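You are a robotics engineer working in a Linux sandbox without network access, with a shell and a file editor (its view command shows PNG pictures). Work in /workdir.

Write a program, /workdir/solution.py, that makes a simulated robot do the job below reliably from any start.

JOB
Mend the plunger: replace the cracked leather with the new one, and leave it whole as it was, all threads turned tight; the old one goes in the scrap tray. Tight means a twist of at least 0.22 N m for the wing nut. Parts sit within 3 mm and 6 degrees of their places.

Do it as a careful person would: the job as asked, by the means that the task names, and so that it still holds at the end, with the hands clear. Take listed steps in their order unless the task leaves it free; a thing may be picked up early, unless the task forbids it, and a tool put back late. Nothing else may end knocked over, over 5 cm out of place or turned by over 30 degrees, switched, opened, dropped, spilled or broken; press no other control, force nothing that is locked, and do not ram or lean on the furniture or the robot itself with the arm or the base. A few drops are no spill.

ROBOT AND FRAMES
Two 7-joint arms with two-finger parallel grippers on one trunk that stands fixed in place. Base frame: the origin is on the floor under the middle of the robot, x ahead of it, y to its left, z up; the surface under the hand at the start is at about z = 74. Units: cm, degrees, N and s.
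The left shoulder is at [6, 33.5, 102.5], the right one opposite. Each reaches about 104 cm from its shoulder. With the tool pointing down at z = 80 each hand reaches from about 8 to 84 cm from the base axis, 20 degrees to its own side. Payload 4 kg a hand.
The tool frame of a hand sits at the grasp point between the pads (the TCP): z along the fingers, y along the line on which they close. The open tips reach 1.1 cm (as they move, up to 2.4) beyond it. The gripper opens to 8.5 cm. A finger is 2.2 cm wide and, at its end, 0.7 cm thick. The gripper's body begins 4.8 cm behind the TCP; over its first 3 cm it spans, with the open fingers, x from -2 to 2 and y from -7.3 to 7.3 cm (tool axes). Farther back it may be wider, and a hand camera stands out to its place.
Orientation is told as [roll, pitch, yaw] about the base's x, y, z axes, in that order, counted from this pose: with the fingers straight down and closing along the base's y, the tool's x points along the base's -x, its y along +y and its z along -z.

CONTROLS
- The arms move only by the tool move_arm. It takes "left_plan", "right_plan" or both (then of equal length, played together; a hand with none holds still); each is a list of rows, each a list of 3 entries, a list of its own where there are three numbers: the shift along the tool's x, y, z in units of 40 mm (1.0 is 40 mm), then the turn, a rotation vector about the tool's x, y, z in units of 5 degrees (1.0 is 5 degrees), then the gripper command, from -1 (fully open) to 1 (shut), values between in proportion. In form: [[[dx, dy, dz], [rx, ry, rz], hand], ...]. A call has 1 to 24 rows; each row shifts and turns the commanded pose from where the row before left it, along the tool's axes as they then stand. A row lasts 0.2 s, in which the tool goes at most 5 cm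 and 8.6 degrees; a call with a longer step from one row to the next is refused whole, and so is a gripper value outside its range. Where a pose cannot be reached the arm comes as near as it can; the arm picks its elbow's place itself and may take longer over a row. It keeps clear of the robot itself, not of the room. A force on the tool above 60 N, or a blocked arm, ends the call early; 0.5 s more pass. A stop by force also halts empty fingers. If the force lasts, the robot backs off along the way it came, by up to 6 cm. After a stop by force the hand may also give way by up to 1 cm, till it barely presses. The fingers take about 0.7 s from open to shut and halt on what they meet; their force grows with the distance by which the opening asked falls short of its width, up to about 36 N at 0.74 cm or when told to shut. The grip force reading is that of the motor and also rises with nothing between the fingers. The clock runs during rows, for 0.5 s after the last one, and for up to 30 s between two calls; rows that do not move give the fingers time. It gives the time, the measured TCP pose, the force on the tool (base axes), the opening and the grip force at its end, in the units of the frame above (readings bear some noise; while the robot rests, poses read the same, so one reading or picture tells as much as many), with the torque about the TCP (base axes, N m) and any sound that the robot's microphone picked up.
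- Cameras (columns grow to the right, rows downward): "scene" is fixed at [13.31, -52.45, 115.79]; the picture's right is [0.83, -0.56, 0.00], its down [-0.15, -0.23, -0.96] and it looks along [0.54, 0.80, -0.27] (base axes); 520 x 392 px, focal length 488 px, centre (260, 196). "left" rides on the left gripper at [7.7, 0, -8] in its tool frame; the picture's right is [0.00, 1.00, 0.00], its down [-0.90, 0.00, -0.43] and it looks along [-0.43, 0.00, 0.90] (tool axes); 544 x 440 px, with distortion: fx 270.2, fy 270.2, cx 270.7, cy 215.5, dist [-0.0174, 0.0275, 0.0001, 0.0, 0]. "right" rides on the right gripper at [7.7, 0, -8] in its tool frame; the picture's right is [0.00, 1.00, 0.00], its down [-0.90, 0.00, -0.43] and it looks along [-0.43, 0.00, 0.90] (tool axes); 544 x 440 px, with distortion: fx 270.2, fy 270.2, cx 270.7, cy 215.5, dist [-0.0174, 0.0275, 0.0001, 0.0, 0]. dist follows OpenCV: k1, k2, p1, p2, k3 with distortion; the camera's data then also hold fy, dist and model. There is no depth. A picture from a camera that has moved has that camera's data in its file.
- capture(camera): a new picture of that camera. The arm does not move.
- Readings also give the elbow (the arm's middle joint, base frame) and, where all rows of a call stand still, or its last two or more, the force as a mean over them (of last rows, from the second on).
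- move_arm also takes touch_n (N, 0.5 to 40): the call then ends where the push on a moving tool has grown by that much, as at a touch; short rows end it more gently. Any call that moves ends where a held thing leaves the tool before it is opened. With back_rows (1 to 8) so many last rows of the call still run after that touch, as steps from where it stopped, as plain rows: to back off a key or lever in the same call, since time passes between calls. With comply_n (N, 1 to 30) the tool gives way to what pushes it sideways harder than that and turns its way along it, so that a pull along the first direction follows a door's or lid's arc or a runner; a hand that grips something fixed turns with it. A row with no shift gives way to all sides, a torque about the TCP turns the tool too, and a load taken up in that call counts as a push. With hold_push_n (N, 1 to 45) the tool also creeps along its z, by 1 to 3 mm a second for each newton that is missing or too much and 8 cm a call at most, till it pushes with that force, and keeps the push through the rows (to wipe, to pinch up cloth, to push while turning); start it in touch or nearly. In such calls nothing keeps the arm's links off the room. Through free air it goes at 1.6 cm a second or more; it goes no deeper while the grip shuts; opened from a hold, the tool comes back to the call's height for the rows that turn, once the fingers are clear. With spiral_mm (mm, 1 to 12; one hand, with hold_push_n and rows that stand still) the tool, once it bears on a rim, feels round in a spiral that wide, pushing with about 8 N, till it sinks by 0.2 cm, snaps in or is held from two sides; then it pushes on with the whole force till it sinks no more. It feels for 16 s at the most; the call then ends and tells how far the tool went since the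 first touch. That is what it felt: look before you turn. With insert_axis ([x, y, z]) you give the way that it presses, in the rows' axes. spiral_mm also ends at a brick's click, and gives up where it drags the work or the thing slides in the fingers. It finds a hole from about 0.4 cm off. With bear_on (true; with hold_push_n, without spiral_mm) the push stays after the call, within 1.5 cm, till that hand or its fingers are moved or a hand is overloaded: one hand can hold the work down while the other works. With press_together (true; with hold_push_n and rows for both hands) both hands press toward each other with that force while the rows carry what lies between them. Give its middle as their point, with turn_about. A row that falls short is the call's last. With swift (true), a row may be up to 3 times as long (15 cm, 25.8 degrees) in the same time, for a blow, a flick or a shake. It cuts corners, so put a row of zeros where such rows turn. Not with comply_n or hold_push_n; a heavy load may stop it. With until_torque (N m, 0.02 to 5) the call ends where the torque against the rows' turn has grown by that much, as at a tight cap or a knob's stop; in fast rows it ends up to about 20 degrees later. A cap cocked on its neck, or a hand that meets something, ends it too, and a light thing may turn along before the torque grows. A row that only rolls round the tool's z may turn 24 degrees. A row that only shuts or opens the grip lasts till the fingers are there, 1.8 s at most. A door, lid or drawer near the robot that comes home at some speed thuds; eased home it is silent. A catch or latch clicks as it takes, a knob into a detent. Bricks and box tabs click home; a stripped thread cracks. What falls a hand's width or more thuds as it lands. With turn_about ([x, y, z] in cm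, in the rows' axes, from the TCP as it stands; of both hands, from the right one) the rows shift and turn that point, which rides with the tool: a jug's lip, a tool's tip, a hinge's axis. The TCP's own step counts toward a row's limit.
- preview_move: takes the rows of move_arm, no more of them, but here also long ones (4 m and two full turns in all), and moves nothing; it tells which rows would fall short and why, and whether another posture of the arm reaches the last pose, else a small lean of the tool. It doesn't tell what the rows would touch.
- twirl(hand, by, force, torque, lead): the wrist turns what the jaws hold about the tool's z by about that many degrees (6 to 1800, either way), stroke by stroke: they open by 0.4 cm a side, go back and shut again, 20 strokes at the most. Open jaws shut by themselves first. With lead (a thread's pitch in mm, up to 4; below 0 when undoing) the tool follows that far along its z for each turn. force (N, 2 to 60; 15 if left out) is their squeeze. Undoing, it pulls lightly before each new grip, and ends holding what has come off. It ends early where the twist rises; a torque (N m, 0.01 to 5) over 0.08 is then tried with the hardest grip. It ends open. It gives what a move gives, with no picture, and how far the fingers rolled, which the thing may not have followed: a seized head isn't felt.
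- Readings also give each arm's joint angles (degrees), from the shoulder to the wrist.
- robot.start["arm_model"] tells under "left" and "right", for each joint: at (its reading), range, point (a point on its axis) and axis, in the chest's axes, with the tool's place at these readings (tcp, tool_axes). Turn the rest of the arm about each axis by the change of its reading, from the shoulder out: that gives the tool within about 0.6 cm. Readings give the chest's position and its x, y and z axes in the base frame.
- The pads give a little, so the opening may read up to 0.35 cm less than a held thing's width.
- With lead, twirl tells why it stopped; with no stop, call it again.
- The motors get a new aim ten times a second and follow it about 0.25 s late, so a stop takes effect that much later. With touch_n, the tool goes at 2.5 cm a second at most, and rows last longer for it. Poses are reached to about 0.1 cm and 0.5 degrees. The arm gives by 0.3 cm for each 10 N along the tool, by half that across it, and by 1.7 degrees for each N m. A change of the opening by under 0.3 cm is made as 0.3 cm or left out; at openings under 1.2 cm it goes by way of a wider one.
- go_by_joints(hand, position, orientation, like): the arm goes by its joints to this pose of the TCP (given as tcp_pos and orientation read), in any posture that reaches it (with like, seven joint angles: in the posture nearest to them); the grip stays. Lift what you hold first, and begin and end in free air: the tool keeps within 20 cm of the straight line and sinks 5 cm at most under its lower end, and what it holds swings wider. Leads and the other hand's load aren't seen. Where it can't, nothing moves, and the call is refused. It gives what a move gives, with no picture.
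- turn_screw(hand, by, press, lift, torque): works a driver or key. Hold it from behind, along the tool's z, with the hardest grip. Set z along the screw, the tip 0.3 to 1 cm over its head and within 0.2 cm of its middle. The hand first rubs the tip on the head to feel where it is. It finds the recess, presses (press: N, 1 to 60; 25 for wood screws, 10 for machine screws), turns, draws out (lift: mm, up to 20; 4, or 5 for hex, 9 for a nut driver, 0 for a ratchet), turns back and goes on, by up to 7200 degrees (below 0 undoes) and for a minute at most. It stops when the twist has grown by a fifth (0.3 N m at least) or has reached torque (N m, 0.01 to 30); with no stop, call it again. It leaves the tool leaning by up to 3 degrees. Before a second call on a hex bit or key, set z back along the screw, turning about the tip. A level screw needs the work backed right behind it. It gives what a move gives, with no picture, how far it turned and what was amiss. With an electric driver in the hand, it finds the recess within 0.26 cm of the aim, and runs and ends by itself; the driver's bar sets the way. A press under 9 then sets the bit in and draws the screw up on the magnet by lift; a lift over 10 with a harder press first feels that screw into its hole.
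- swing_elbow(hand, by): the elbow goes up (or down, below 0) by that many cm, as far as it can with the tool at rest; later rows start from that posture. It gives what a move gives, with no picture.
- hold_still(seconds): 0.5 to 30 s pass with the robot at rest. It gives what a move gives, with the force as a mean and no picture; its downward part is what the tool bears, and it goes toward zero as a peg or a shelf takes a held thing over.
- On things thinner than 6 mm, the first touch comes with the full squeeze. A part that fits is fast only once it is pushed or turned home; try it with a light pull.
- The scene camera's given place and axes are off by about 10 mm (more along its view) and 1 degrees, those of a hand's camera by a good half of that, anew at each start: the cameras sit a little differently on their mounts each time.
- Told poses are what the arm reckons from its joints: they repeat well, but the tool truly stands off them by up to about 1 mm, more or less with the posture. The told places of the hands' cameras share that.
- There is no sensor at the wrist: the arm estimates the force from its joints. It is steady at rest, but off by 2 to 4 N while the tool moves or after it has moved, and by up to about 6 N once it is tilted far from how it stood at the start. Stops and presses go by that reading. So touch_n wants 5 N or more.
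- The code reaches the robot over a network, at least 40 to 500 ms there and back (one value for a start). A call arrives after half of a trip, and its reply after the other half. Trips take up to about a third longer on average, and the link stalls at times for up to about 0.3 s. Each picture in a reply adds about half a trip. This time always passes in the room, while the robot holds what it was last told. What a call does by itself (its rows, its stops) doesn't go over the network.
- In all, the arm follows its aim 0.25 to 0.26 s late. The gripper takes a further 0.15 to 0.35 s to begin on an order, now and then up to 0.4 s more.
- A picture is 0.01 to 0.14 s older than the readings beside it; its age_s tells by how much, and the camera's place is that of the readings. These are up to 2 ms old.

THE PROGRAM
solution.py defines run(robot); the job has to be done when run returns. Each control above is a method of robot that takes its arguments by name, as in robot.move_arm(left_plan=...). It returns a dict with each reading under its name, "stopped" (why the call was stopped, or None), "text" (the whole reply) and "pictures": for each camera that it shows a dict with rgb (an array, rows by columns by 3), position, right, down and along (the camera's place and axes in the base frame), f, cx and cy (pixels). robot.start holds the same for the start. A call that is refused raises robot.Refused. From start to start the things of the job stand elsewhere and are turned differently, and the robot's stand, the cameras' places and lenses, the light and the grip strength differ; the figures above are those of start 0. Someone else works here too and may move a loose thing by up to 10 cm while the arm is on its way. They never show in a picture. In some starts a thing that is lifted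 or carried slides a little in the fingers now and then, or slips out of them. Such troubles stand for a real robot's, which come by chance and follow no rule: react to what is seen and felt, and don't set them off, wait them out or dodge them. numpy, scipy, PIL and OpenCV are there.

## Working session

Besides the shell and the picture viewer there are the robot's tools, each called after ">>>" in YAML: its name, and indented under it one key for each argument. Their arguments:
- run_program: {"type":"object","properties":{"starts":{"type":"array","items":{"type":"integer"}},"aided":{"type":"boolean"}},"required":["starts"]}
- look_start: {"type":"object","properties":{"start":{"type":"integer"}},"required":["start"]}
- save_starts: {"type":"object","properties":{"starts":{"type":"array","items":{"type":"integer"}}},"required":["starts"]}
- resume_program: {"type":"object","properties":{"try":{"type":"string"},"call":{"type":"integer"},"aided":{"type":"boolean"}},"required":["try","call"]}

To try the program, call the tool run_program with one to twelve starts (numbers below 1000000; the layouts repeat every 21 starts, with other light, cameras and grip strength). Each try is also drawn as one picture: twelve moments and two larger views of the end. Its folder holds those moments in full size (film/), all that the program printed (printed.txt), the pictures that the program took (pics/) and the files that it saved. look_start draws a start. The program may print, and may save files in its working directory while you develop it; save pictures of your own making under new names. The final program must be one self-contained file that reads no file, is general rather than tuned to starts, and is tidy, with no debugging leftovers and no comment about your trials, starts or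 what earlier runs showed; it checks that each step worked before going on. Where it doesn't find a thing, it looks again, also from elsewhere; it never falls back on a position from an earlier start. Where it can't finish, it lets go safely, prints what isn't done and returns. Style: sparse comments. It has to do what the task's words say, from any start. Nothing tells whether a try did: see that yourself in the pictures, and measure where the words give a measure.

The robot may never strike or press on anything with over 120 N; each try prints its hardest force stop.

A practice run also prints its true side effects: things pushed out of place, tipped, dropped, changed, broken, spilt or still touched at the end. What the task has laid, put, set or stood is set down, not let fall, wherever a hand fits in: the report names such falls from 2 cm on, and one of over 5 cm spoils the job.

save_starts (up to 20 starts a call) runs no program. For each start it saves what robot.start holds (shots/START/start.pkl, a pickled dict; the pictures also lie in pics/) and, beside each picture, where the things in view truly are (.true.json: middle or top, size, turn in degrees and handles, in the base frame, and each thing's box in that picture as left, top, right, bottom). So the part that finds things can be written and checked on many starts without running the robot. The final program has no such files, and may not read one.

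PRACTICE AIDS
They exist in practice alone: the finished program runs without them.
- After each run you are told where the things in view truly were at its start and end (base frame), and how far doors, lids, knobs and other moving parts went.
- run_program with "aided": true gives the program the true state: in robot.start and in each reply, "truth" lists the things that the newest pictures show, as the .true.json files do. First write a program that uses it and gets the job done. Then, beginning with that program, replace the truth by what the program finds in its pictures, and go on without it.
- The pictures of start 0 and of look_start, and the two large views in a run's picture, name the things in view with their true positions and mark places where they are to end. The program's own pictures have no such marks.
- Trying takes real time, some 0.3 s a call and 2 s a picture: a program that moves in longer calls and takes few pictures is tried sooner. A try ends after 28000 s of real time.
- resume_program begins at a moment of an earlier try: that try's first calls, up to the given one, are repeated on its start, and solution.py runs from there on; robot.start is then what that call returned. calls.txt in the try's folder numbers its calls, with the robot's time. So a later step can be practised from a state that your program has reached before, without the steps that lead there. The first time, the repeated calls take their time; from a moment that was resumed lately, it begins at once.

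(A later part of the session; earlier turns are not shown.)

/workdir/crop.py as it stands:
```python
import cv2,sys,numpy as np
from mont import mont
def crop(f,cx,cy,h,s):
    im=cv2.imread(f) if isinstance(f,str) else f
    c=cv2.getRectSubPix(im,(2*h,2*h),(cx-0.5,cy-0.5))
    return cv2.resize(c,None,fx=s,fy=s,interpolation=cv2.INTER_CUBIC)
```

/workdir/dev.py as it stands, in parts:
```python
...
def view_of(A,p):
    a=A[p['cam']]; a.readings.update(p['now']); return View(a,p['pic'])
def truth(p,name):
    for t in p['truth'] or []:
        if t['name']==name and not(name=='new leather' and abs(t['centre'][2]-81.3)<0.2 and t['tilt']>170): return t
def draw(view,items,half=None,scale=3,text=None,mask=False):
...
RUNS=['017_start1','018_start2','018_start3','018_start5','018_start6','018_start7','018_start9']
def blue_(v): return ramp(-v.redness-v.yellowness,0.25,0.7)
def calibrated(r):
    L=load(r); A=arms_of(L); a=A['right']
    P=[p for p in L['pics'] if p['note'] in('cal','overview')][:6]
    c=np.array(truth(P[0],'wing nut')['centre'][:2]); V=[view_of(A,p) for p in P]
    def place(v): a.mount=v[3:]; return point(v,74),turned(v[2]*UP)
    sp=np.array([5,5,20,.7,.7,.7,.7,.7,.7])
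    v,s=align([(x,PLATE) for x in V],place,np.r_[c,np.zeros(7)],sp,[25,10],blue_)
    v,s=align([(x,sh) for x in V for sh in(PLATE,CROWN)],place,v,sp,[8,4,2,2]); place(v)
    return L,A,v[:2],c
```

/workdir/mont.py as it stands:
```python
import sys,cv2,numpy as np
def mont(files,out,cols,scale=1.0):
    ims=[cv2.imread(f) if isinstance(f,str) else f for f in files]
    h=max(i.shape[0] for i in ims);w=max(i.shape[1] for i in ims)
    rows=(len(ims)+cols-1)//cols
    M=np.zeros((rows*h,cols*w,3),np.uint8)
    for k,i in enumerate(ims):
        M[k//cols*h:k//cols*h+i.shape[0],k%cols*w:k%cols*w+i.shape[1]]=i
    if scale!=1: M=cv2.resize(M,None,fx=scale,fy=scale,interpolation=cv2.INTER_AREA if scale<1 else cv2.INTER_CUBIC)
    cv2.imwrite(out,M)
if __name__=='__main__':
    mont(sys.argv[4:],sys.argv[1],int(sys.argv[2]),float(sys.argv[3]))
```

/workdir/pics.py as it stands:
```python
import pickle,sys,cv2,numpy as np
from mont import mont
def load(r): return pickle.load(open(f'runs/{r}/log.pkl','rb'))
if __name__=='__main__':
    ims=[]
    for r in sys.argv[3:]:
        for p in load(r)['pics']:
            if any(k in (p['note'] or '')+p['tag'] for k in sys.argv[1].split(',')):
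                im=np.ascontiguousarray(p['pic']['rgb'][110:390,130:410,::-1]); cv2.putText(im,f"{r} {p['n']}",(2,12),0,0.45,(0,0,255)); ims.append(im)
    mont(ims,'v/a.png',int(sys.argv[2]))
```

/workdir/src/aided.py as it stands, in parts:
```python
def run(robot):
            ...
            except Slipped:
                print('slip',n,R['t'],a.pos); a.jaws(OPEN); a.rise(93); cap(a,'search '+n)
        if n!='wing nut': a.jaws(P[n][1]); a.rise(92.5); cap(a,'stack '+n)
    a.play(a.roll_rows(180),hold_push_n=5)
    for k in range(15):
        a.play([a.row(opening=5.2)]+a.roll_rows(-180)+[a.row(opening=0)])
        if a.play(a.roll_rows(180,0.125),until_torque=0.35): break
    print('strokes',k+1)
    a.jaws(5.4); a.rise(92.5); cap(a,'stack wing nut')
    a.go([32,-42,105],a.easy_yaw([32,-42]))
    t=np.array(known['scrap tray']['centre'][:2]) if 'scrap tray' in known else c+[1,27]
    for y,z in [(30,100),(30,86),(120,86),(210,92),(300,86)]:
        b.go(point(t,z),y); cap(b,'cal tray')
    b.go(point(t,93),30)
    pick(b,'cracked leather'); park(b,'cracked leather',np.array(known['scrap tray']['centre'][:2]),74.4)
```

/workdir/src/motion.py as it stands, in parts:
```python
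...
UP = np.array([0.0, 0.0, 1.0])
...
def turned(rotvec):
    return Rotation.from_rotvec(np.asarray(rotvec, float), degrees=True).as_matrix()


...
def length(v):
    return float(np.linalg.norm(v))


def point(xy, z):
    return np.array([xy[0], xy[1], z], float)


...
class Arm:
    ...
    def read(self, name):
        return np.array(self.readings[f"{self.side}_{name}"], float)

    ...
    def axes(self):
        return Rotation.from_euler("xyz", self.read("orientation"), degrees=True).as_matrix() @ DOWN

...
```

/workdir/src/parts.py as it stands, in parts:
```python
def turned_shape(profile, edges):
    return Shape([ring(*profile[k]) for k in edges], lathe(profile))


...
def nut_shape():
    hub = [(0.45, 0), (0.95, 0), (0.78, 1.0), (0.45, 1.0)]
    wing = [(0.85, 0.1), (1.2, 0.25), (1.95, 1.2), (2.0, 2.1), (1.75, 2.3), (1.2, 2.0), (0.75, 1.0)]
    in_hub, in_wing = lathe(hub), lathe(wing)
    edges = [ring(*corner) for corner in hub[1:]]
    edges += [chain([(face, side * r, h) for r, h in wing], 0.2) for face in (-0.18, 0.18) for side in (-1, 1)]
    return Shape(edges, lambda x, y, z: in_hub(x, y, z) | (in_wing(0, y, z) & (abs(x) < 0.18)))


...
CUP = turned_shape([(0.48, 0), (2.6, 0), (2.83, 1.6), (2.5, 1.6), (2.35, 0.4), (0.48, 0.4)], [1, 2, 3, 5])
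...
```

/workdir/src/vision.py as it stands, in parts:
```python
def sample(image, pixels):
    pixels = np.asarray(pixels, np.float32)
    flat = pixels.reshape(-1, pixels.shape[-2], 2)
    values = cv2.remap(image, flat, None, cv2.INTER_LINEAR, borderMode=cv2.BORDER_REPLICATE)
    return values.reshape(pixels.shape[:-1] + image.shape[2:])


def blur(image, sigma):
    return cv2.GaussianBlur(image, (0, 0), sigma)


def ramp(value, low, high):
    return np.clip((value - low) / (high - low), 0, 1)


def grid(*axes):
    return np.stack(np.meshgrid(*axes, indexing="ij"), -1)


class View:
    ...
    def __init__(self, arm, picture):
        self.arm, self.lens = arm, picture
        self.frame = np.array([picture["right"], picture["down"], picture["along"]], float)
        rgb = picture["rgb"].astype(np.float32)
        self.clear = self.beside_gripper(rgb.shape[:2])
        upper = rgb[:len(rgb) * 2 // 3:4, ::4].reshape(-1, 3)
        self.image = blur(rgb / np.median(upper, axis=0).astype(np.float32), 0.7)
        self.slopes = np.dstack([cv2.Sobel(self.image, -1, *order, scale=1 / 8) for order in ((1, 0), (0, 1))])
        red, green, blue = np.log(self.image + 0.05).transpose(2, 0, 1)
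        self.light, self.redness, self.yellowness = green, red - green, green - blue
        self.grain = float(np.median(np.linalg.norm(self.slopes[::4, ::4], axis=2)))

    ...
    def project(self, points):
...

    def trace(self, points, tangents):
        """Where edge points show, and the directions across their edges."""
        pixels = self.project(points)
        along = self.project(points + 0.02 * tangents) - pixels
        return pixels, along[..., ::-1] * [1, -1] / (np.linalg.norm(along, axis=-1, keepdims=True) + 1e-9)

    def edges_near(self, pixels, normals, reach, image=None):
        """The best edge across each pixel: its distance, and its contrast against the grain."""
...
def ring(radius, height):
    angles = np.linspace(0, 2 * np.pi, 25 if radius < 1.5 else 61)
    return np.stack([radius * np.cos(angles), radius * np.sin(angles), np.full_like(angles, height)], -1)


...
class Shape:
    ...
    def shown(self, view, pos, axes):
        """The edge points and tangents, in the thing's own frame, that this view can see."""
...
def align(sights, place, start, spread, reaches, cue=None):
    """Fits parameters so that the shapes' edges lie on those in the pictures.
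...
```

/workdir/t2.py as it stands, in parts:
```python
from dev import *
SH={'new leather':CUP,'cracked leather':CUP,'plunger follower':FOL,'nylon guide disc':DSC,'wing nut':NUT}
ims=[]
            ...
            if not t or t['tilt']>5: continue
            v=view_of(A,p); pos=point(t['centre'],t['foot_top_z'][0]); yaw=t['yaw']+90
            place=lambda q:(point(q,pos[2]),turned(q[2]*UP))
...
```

View /workdir/v/a.png

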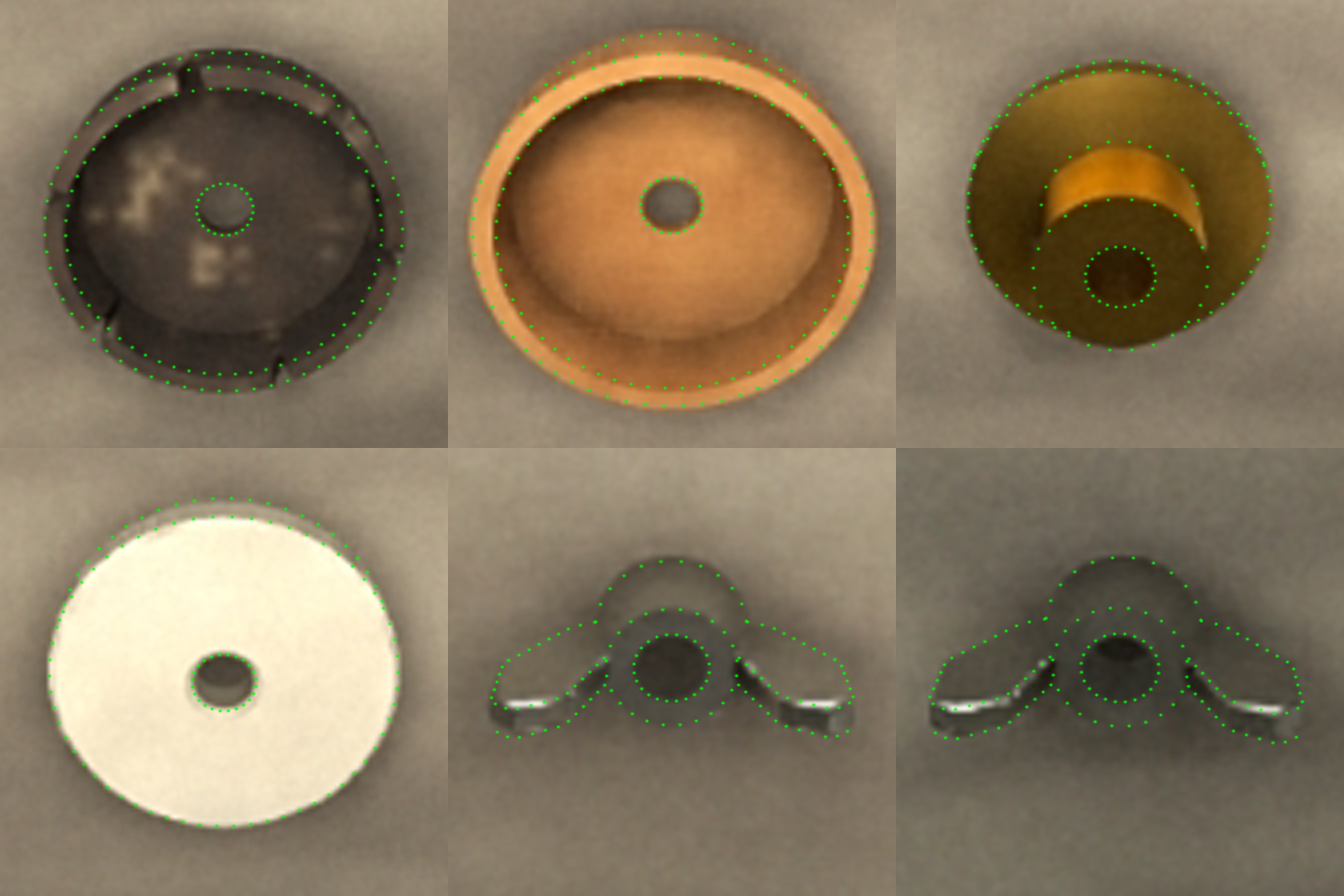

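```bash
cd /workdir && cat > t3.py <<'EOF'
from dev import *
SH={'new leather':CUP,'plunger follower':FOL,'nylon guide disc':DSC,'wing nut':NUT}
acc={}
for r in RUNS:
    L,A,c,ct=calibrated(r)
    for p in L['pics']:
        if p['note'].startswith(('table','held')) and p['cam']=='right':
            n=p['note'].split(' ',1)[1]; t=truth(p,n)
            if not t or t['tilt']>1 or n not in SH: continue
            v=view_of(A,p); pos=point(t['centre'],t['foot_top_z'][0]); yaw=t['yaw']+90
            place=lambda q:(q[:3],turned(q[3]*UP))
            q,s=align([(v,SH[n])],place,np.r_[pos,yaw],np.array([1,1,.01 if pos[2]<74.1 else .05,10 if n=='wing nut' else .01]),[3,2,2])
            pos,ax=place(q); P,T=SH[n].shown(v,pos,ax); px,nr=v.trace(pos+P@ax.T,T@ax.T); sh,co=v.edges_near(px,nr,3)
            rad=P*[1,1,0]; rr=np.linalg.norm(rad,axis=1); rad/=rr[:,None]
            J=np.stack([((v.project(pos+(P+.01*d)@ax.T)-px)*nr).sum(1)/.01 for d in(rad,UP)],1)
            for i in range(len(P)):
                if co[i]>2 and abs(T[i,2])<1e-6: acc.setdefault((n,round(rr[i],2),round(P[i,2],2)),[]).append([*J[i],sh[i]])
for k,a in sorted(acc.items()):
    a=np.array(a); f=least_squares(lambda d:np.r_[a[:,:2]@d-a[:,2],d/.05],[0,0],loss='cauchy',f_scale=.5)
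    print(k[0],np.array(k[1:]),len(a),f.x+k[1:],np.median(abs(a[:,2])).round(2),np.median(abs(f.fun)).round(2))
EOF
python t3.py; python pics.py "held,stack" 6 018_start6 018_start9
```

```text
new leather [0.48 0.4 ] 375 [0.43 0.36] 0.64 0.28
new leather [2.5 1.6] 798 [2.53 1.62] 0.5 0.21
new leather [2.6 0. ] 273 [ 2.55 -0.14] 0.41 0.36
new leather [2.83 1.6 ] 749 [2.85 1.62] 0.46 0.24
nylon guide disc [0.48 0.85] 528 [0.46 0.79] 0.7 0.17
nylon guide disc [2.6 0. ] 514 [2.6  0.07] 0.65 0.25
nylon guide disc [2.6  0.82] 1034 [2.6  0.82] 0.18 0.19
plunger follower [0.48 2.3 ] 504 [0.45 2.25] 0.59 0.21
plunger follower [1.19 0.4 ] 234 [1.19 0.68] 1.94 0.26
plunger follower [1.19 2.3 ] 382 [1.2  2.24] 0.6 0.26
plunger follower [2.3 0. ] 565 [ 2.28 -0.02] 0.35 0.33
plunger follower [2.3 0.4] 789 [2.3  0.47] 0.42 0.19
wing nut [0.45 1.  ] 593 [0.43 1.03] 0.43 0.24
wing nut [0.77 1.  ] 573 [0.77 1.02] 0.32 0.22
wing nut [0.94 0.  ] 293 [ 0.94 -0.11] 0.62 0.25
```

View /workdir/v/a.png

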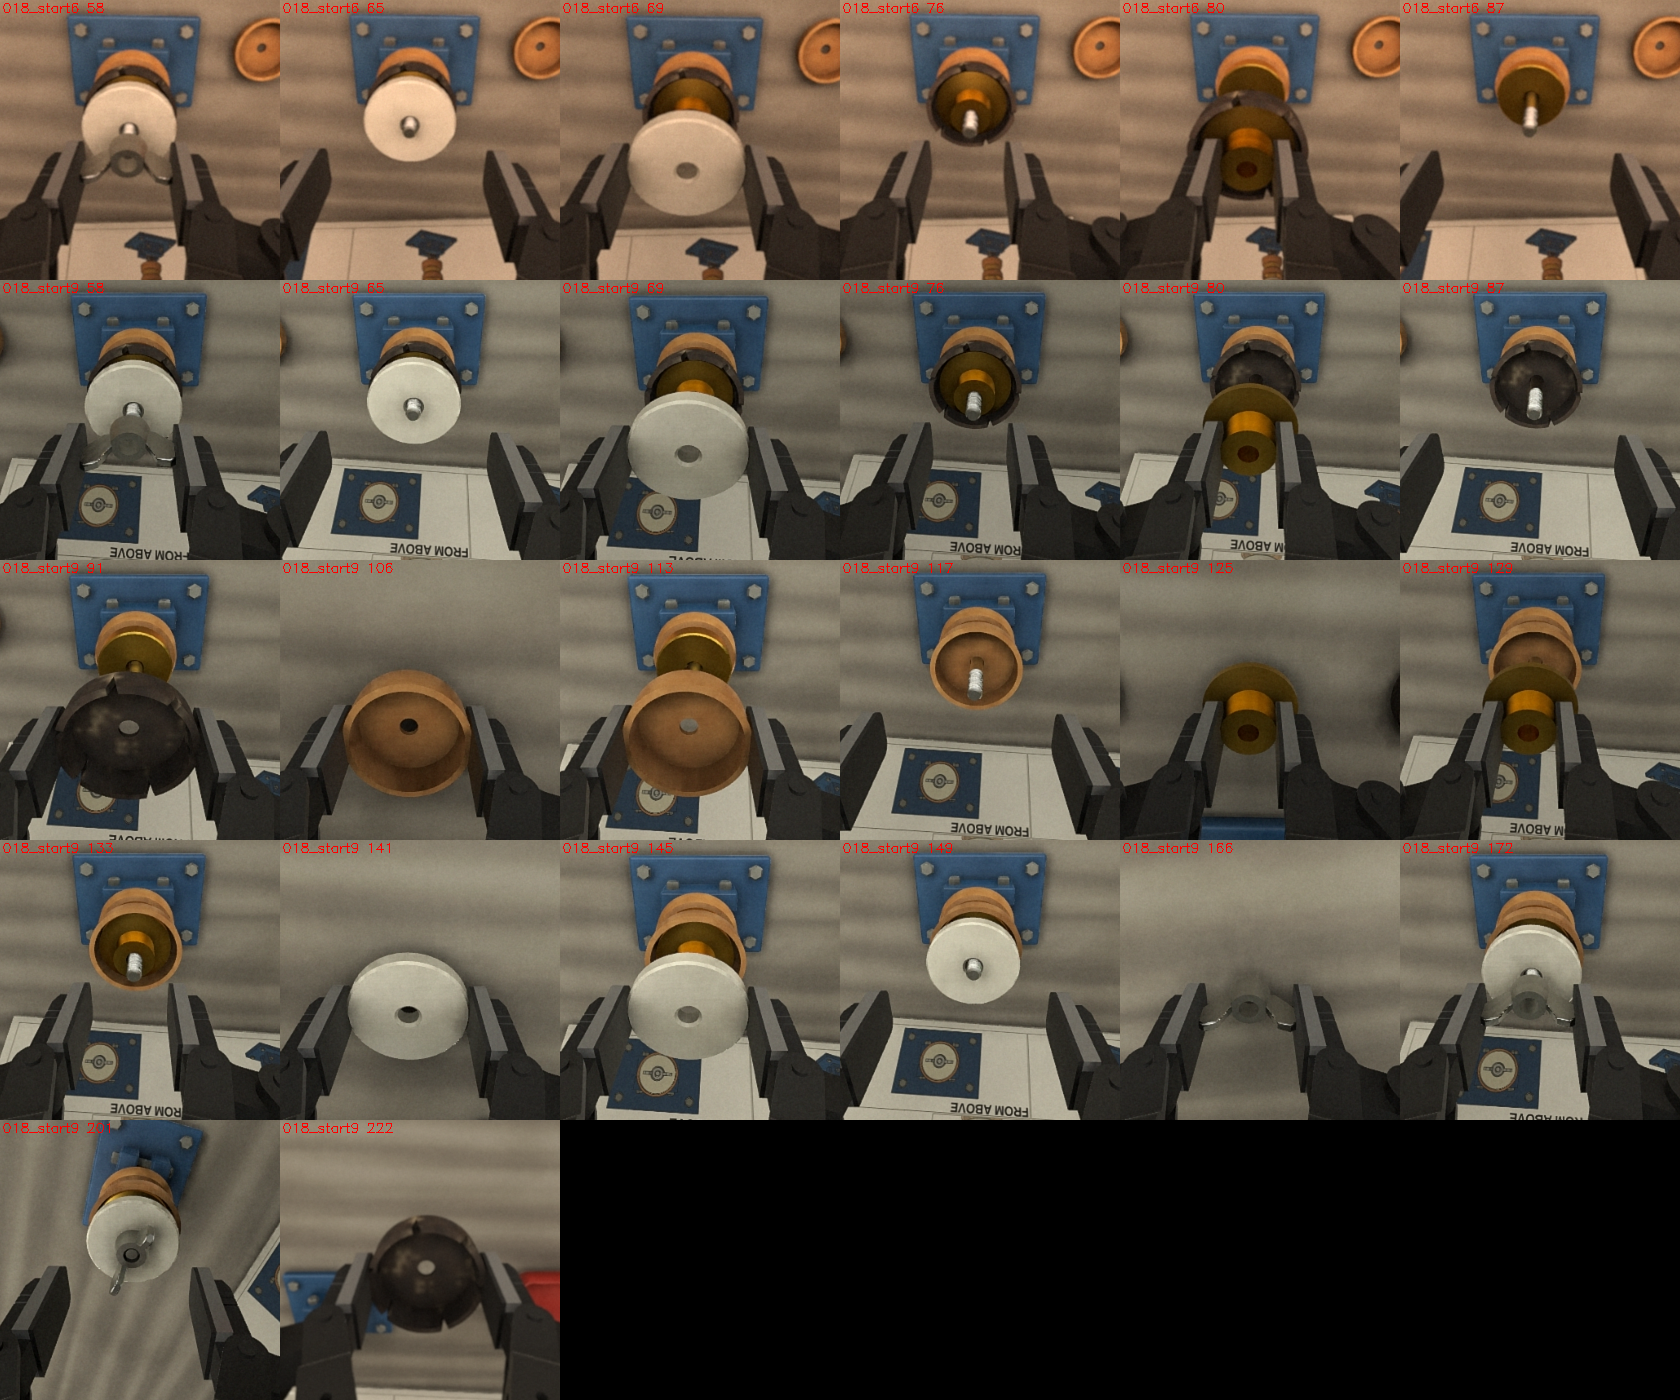

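```bash
cd /workdir && cat > t4.py <<'EOF'
from dev import *
ims=[]
for r,ns in [('018_start9',[151,153]),('018_start3',[160,162]),('018_start5',[158,202])]:
    L,A,c,ct=calibrated(r)
    for p in L['pics']:
        if p['n'] in ns:
            v=view_of(A,p); g=v.light
            s=blur(abs(blur(g,0.7)-blur(g,1.8)),2.5); s/=np.median(s)
            ims.append(cv2.applyColorMap((np.clip(s/6,0,1)*255).astype(np.uint8),cv2.COLORMAP_JET))
mont(ims,'v/a.png',3,0.75)
for r in RUNS:
    L,A,c,ct=calibrated(r)
    for p in L['pics'][:2]:
        v=view_of(A,p)
        for nm,pts in [('plate',point(c,74.6)+grid([-4,-3.6,-3.3],np.linspace(-3,3,10),[0]).reshape(-1,3)),('tray',point(c+[1,27],74.4)+grid([-3,0,3],np.linspace(-4,-1,10),[0]).reshape(-1,3))]:
            px=v.project(pts); print(nm,r,np.array([np.percentile(sample(x,px),[5,95]) for x in(v.light,v.redness,v.yellowness)]).ravel())
EOF
python t4.py | sort -s -k1,1 | awk 'NR%2'
```

```text
plate 017_start1 [-0.53 -0.35 -0.48 -0.43 -0.42 -0.39]
plate 018_start2 [-0.49 -0.31 -0.48 -0.42 -0.42 -0.39]
plate 018_start3 [-0.52 -0.35 -0.46 -0.41 -0.42 -0.39]
plate 018_start5 [-0.49 -0.31 -0.47 -0.39 -0.42 -0.36]
plate 018_start6 [-0.5  -0.33 -0.47 -0.4  -0.43 -0.4 ]
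plate 018_start7 [-0.5  -0.26 -0.47 -0.37 -0.42 -0.37]
plate 018_start9 [-0.55 -0.34 -0.5  -0.42 -0.44 -0.41]
tray 017_start1 [-0.92 -0.76  0.86  0.99  0.03  0.07]
tray 018_start2 [-0.86 -0.7   0.83  0.94  0.    0.03]
tray 018_start3 [-0.86 -0.7   0.86  0.99  0.02  0.07]
tray 018_start5 [-0.85 -0.69  0.83  0.96  0.    0.04]
tray 018_start6 [-0.94 -0.77  0.87  1.    0.03  0.1 ]
tray 018_start7 [-0.79 -0.6   0.76  0.91 -0.01  0.04]
tray 018_start9 [-0.92 -0.74  0.79  0.96 -0.01  0.05]
```

View /workdir/v/a.png

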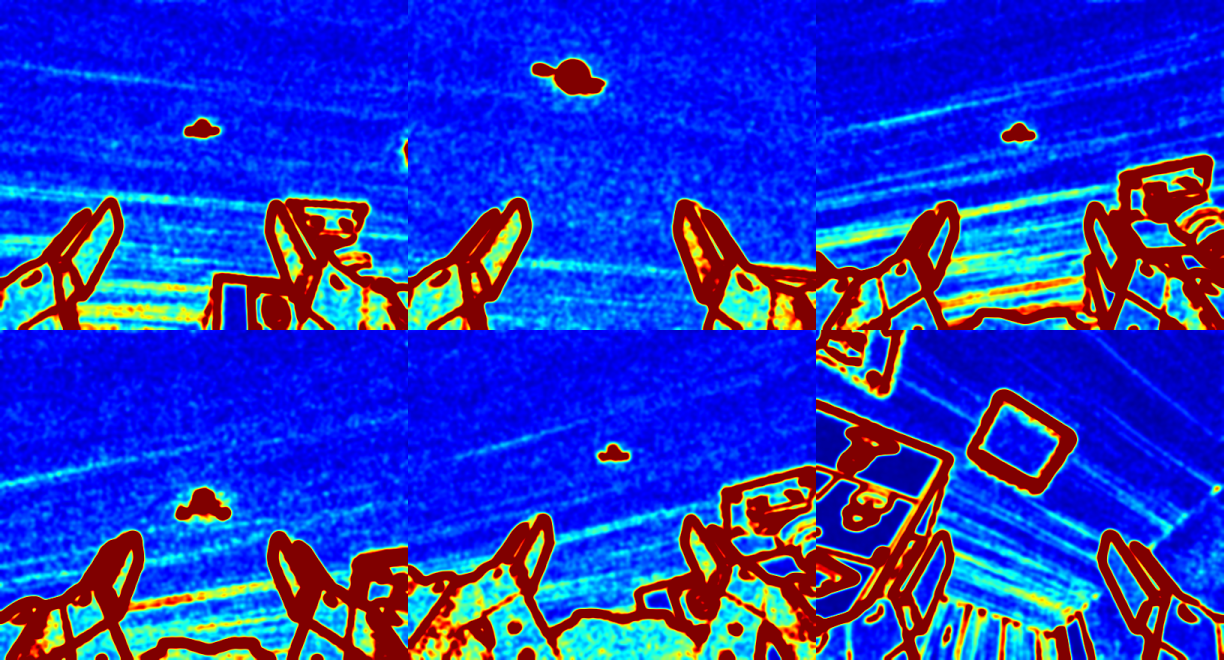

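```bash
cd /workdir && python - <<'EOF'
s=open('src/vision.py').read()
s=s.replace("""        self.light, self.redness, self.yellowness = green, red - green, green - blue
""","""        detail = blur(abs(blur(green, 0.7) - blur(green, 1.8)), 2.5)
        self.looks = np.dstack([green, red - green, green - blue, detail / np.median(detail)])
""")
s=s.replace('''    def trace(self''','''    def tinted(self, tint):
        low, high = np.array(tint, float).T
        return (cv2.inRange(self.looks, low, high) > 0) * self.clear

    def share(self, tint, points):
        """What part of these points shows in that tint."""
        return float(sample(self.tinted(tint), self.project(points)).mean())

    def blobs(self, tint, radius, centre, half, cell=0.25):
        """Middles of the patches of that tint and size on the level plane through centre, the best first."""
        steps = np.arange(-half - 2 * radius, half + 2 * radius, cell)
        places = centre + grid(steps, steps, [0])[:, :, 0]
        chart = sample(self.tinted(tint), self.project(places))
        response = blur(chart, 0.55 * radius / cell) - blur(chart, 1.1 * radius / cell)
        peaks = (response == cv2.dilate(response, np.ones((5, 5), np.uint8))) & (response > 0.1)
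        peaks &= np.linalg.norm(places - centre, axis=2) < half
        return places[peaks][np.argsort(-response[peaks])]

    def agreement(self, shape, pos, axes, offsets=np.zeros((1, 3))):
        """For each offset of the pose, how well the picture bears out the shape's edges: 0 not at all, 1 fully."""
        points, tangents = shape.shown(self, pos, axes)
        if len(points) < 20:
            return np.zeros(len(offsets))
        points = pos + points @ axes.T
        nx, ny = self.trace(points, tangents @ axes.T)[1].T[..., None].astype(np.float32)
        pixels = self.project(offsets[:, None] + points)
        gx, gy = (sample(slope, pixels) for slope in self.slopes)
        across, along = ((gx * nx + gy * ny) ** 2).sum(-1), ((gx * ny - gy * nx) ** 2).sum(-1)
        return np.mean((across - along) / (across + along + (2.5 * self.grain) ** 2), axis=1)

    def trace(self''')
s=s.replace("self.slopes = np.dstack([cv2.Sobel(self.image, -1, *order, scale=1 / 8) for order in ((1, 0), (0, 1))])","self.slopes = [cv2.Sobel(self.image, -1, *order, scale=1 / 8) for order in ((1, 0), (0, 1))]")
s=s.replace("np.linalg.norm(self.slopes[::4, ::4], axis=2)","np.linalg.norm(np.dstack(self.slopes)[::4, ::4], axis=2)")
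open('src/vision.py','w').write(s)
s=open('src/parts.py').read()
a=s.index('CUP =')
s=s[:a]+'''CUP = turned_shape([(0.45, 0), (2.65, 0), (2.85, 1.6), (2.53, 1.6), (2.35, 0.4), (0.45, 0.38)], [1, 2, 3, 5, 0])
FOL = turned_shape([(0.45, 0), (2.3, 0), (2.3, 0.48), (1.2, 0.68), (1.2, 2.26), (0.45, 2.26)], [1, 2, 3, 4, 5, 0])
DSC = turned_shape([(0.46, 0), (2.6, 0.06), (2.6, 0.82), (2.5, 0.9), (0.46, 0.8)], [1, 2, 4])
NUT = nut_shape()

# Ranges of log brightness, log red/green and log green/blue against the table, and of fine detail.
BLUE = [(-2, 1), (-2, -0.2), (-2, -0.18), (0, 999)]
RED = [(-3, 1), (0.55, 3), (-0.4, 0.3), (0, 999)]
TAN = [(-1.2, 1), (0.17, 0.5), (0.22, 0.6), (0, 999)]
BRASS = [(-3, 1), (0, 0.5), (0.62, 4), (0, 999)]
WHITE = [(0.2, 3), (-0.25, 0.12), (-0.25, 0.15), (0, 999)]
DARK = [(-3, -0.5), (-0.02, 0.3), (-0.12, 0.22), (0, 999)]
STEEL = [(-3, 0.05), (-0.15, 0.06), (-0.18, 0.15), (5, 999)]
'''
s=s.replace("hub = [(0.45, 0), (0.95, 0), (0.78, 1.0), (0.45, 1.0)]","hub = [(0.43, 0), (0.98, 0), (0.78, 1.03), (0.43, 1.03)]")
open('src/parts.py','w').write(s)
s=open('dev.py').read()
s=s.replace("return ramp(-v.redness-v.yellowness,0.25,0.7)","return blur(v.tinted(BLUE),1)")
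open('dev.py','w').write(s)
EOF
cat > t5.py <<'EOF'
from dev import *
SH={'new leather':(CUP,TAN,2.85,1.0),'cracked leather':(CUP,DARK,2.85,1.0),'plunger follower':(FOL,BRASS,2.3,.6),'nylon guide disc':(DSC,WHITE,2.6,.8),'wing nut':(NUT,STEEL,1.6,1.0)}
def find(v,n,centre,half):
    sh,tint,rad,h=SH[n]; out=[]
    for m in v.blobs(tint,rad,point(centre,74+h),half)[:6]:
        pos=point(m,74); st=np.linspace(-.7,.7,13); off=grid(st,st,[0]).reshape(-1,3)
        best=(-1,)
        for y in (range(0,180,9) if n=='wing nut' else [0]):
            s=v.agreement(sh,pos,turned(y*UP),off); k=s.argmax()
            if s[k]>best[0]: best=(s[k],np.r_[(pos+off[k])[:2],y])
        place=lambda q:(point(q,74),turned(q[2]*UP))
        q,_=align([(v,sh)],place,best[1],np.array([1,1,10 if n=='wing nut' else .01]),[3,2])
        out.append((v.agreement(sh,*place(q))[0],q,v.share(tint,point(q,74)+ring(rad*.6 if n!='wing nut' else .6,h))))
    return sorted(out,key=lambda o:-o[0])
T={n:[] for n in SH};F={n:[] for n in SH}; t0=time.time(); cnt=0
for r in RUNS:
    L,A,c,ct=calibrated(r)
    for p in L['pics']:
        if p['cam']!='right' or not p['note'].startswith(('table','over','stack cr','stack wing')): continue
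        v=view_of(A,p)
        for n in SH:
            t=truth(p,n); res=find(v,n,v.arm.pos[:2],20); cnt+=1
            on=t and t['foot_top_z'][0]<74.2 and length(np.array(t['centre'][:2])-v.arm.pos[:2])<19 and sample(v.clear,v.project(np.array(t['centre'])+ring(2.5,0))).mean()>.7
            hit=[o for o in res if t and length(o[1][:2]-t['centre'][:2])<1]
            if on: T[n].append((round(hit[0][0],2),round(hit[0][2],2),round(length(hit[0][1][:2]-t['centre'][:2]),2),r[-1],p['n']) if hit else (0,0,0,r[-1],p['n']))
            F[n]+=[(round(o[0],2),round(o[2],2),r[-1],p['n'],(o[1][:2]-c).round().tolist()) for o in res if not(t and length(o[1][:2]-t['centre'][:2])<1)]
print((time.time()-t0)/cnt)
import re
for n in SH: print(n,len(T[n]),len(F[n]),re.sub(r'np.float\d*','',f'\n T {sorted(T[n])[:6]} max err {max(x[2] for x in T[n])}\n F {sorted(F[n])[::-1][:6]}'))
EOF
python t5.py
```

```text
0.11066726796767291
new leather 19 23 
 T [((0.78), 1.0, 0.08, '5', 6), ((0.81), 1.0, 0.28, '1', 3), ((0.84), 1.0, 0.03, '5', 94), ((0.86), 1.0, 0.08, '7', 92), ((0.87), 1.0, 0.14, '9', 6), ((0.88), 1.0, 0.19, '9', 87)] max err 0.28
 F [((0.33), 0.66, '3', 98, [4.0, -0.0]), ((0.33), 0.63, '3', 6, [3.0, 1.0]), ((0.32), 0.66, '5', 6, [3.0, 1.0]), ((0.3), 0.61, '9', 6, [3.0, 1.0]), ((0.29), 0.75, '1', 156, [4.0, -0.0]), ((0.29), 0.61, '7', 6, [3.0, 1.0])]
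cracked leather 7 37 
 T [((0.67), 1.0, 0.17, '1', 173), ((0.72), 0.89, 0.04, '5', 125), ((0.72), 0.99, 0.08, '9', 120), ((0.73), 0.99, 0.07, '1', 175), ((0.74), 0.87, 0.07, '3', 100), ((0.74), 0.96, 0.07, '1', 108)] max err 0.17
 F [((0.47), 0.32, '3', 201, [-14.0, 9.0]), ((0.39), 0.22, '3', 119, [-15.0, -19.0]), ((0.36), 0.41, '3', 123, [-15.0, 9.0]), ((0.29), 0.03, '3', 201, [5.0, -7.0]), ((0.28), 0.45, '3', 162, [-14.0, -20.0]), ((0.27), 0.26, '2', 94, [-13.0, 0.0])]
plunger follower 8 14 
 T [((0.4), 0.5, 0.26, '3', 98), ((0.68), 1.0, 0.09, '1', 134), ((0.78), 1.0, 0.12, '5', 125), ((0.83), 1.0, 0.02, '1', 94), ((0.85), 1.0, 0.03, '1', 136), ((0.86), 1.0, 0.04, '3', 123)] max err 0.26
 F [((0.62), 0.16, '2', 94, [-14.0, -0.0]), ((0.31), 0.15, '2', 6, [3.0, 2.0]), ((0.31), 0.09, '5', 6, [3.0, 2.0]), ((0.3), 0.16, '1', 3, [3.0, 2.0]), ((0.29), 0.15, '7', 6, [3.0, 2.0]), ((0.28), 0.17, '3', 6, [3.0, 1.0])]
nylon guide disc 14 150 
 T [((0.88), 1.0, 0.05, '1', 136), ((0.89), 1.0, 0.08, '5', 125), ((0.89), 1.0, 0.15, '9', 120), ((0.91), 1.0, 0.08, '1', 94), ((0.91), 1.0, 0.13, '1', 134), ((0.91), 1.0, 0.17, '3', 100)] max err 0.26
 F [((0.76), 0.34, '3', 98, [-24.0, -5.0]), ((0.33), 0.81, '3', 201, [15.0, -12.0]), ((0.31), 0.81, '5', 106, [14.0, -5.0]), ((0.29), 0.9, '9', 100, [16.0, -13.0]), ((0.29), 0.81, '5', 199, [3.0, -2.0]), ((0.28), 1.0, '5', 199, [14.0, -6.0])]
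wing nut 18 224 
 T [((0.39), 1.0, 0.07, '5', 158), ((0.4), 0.91, 0.14, '1', 156), ((0.42), 1.0, 0.11, '1', 173), ((0.44), 1.0, 0.17, '3', 160), ((0.46), 0.98, 0.03, '1', 175), ((0.47), 0.84, 0.08, '9', 158)] max err 0.18
 F [((0.49), 0.64, '5', 160, [-3.0, -4.0]), ((0.47), 0.03, '1', 94, [3.0, 5.0]), ((0.44), 0.0, '3', 160, [-4.0, -5.0]), ((0.41), 0.37, '3', 142, [-0.0, -1.0]), ((0.39), 1.0, '1', 215, [7.0, -4.0]), ((0.38), 1.0, '9', 201, [1.0, -8.0])]
```

```bash
cd /workdir && cat > t6.py <<'EOF'
exec(open('t5.py').read().split('T={n')[0])
ims=[]
for r,ns in [('018_start3',[(98,'plunger follower'),(160,'wing nut')]),('018_start5',[(160,'wing nut'),(158,'wing nut')]),('017_start1',[(215,'wing nut')]),('018_start9',[(201,'wing nut')])]:
    L,A,c,ct=calibrated(r); P={p['n']:p for p in L['pics']}
    for k,n in ns:
        v=view_of(A,P[k]); res=find(v,n,v.arm.pos[:2],20)
        ims.append(draw(v,[(SH[n][0],point(o[1],74),turned(o[1][2]*UP)) for o in res if o[0]>.3],scale=1))
        if k==98: print(P[k]['truth'])
mont(ims,'v/a.png',3)
EOF
python t6.py
```

```text
[{'name': 'new leather', 'centre': [58.0, -10.0, 81.3], 'size': [5.7, 5.7, 1.6], 'yaw': -90.0, 'tilt': 180, 'foot_top_z': [80.5, 82.1]}, {'name': 'plunger spacer', 'centre': [58.0, -10.0, 82.8], 'size': [4.7, 4.7, 1.4], 'yaw': -90.0, 'tilt': 0, 'foot_top_z': [82.1, 83.5]}, {'name': 'new leather', 'centre': [46.4, -10.3, 74.8], 'size': [5.7, 5.7, 1.6], 'yaw': 176.0, 'tilt': 0, 'foot_top_z': [74.0, 75.6]}, {'name': 'plunger follower', 'centre': [34.0, -14.9, 75.1], 'size': [4.6, 4.6, 2.3], 'yaw': -90.0, 'tilt': 0, 'foot_top_z': [74.0, 76.3]}, {'name': 'nylon guide disc', 'centre': [43.0, -20.0, 74.4], 'size': [5.2, 5.2, 0.9], 'yaw': -92.0, 'tilt': 0, 'foot_top_z': [74.0, 74.9]}, {'name': 'wing nut', 'centre':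 [43.1, -29.9, 75.1], 'size': [4.0, 1.9, 2.3], 'yaw': 76.0, 'tilt': 0, 'foot_top_z': [74.0, 76.3]}, {'name': 'cracked leather', 'centre': [43.0, 0.1, 74.8], 'size': [5.7, 5.7, 1.6], 'yaw': -90.0, 'tilt': 0, 'foot_top_z': [74.0, 75.6]}, {'name': 'scrap', 'top': [59.0, 17.0, 74.4], 'size': [12.4, 10.4], 'yaw': -90.0}, {'name': 'scrap tray', 'centre': [59.0, 17.0, 75.2], 'size': [13.0, 11.0, 2.5], 'yaw': -90.0, 'tilt': 0, 'foot_top_z': [74.0, 76.5]}, {'name': 'plunger leaflet', 'centre': [82.3, -3.1, 87.3], 'size': [42.0, 19.3, 26.5], 'yaw': -96.0, 'tilt': 0, 'foot_top_z': [74.0, 100.5]}]
```

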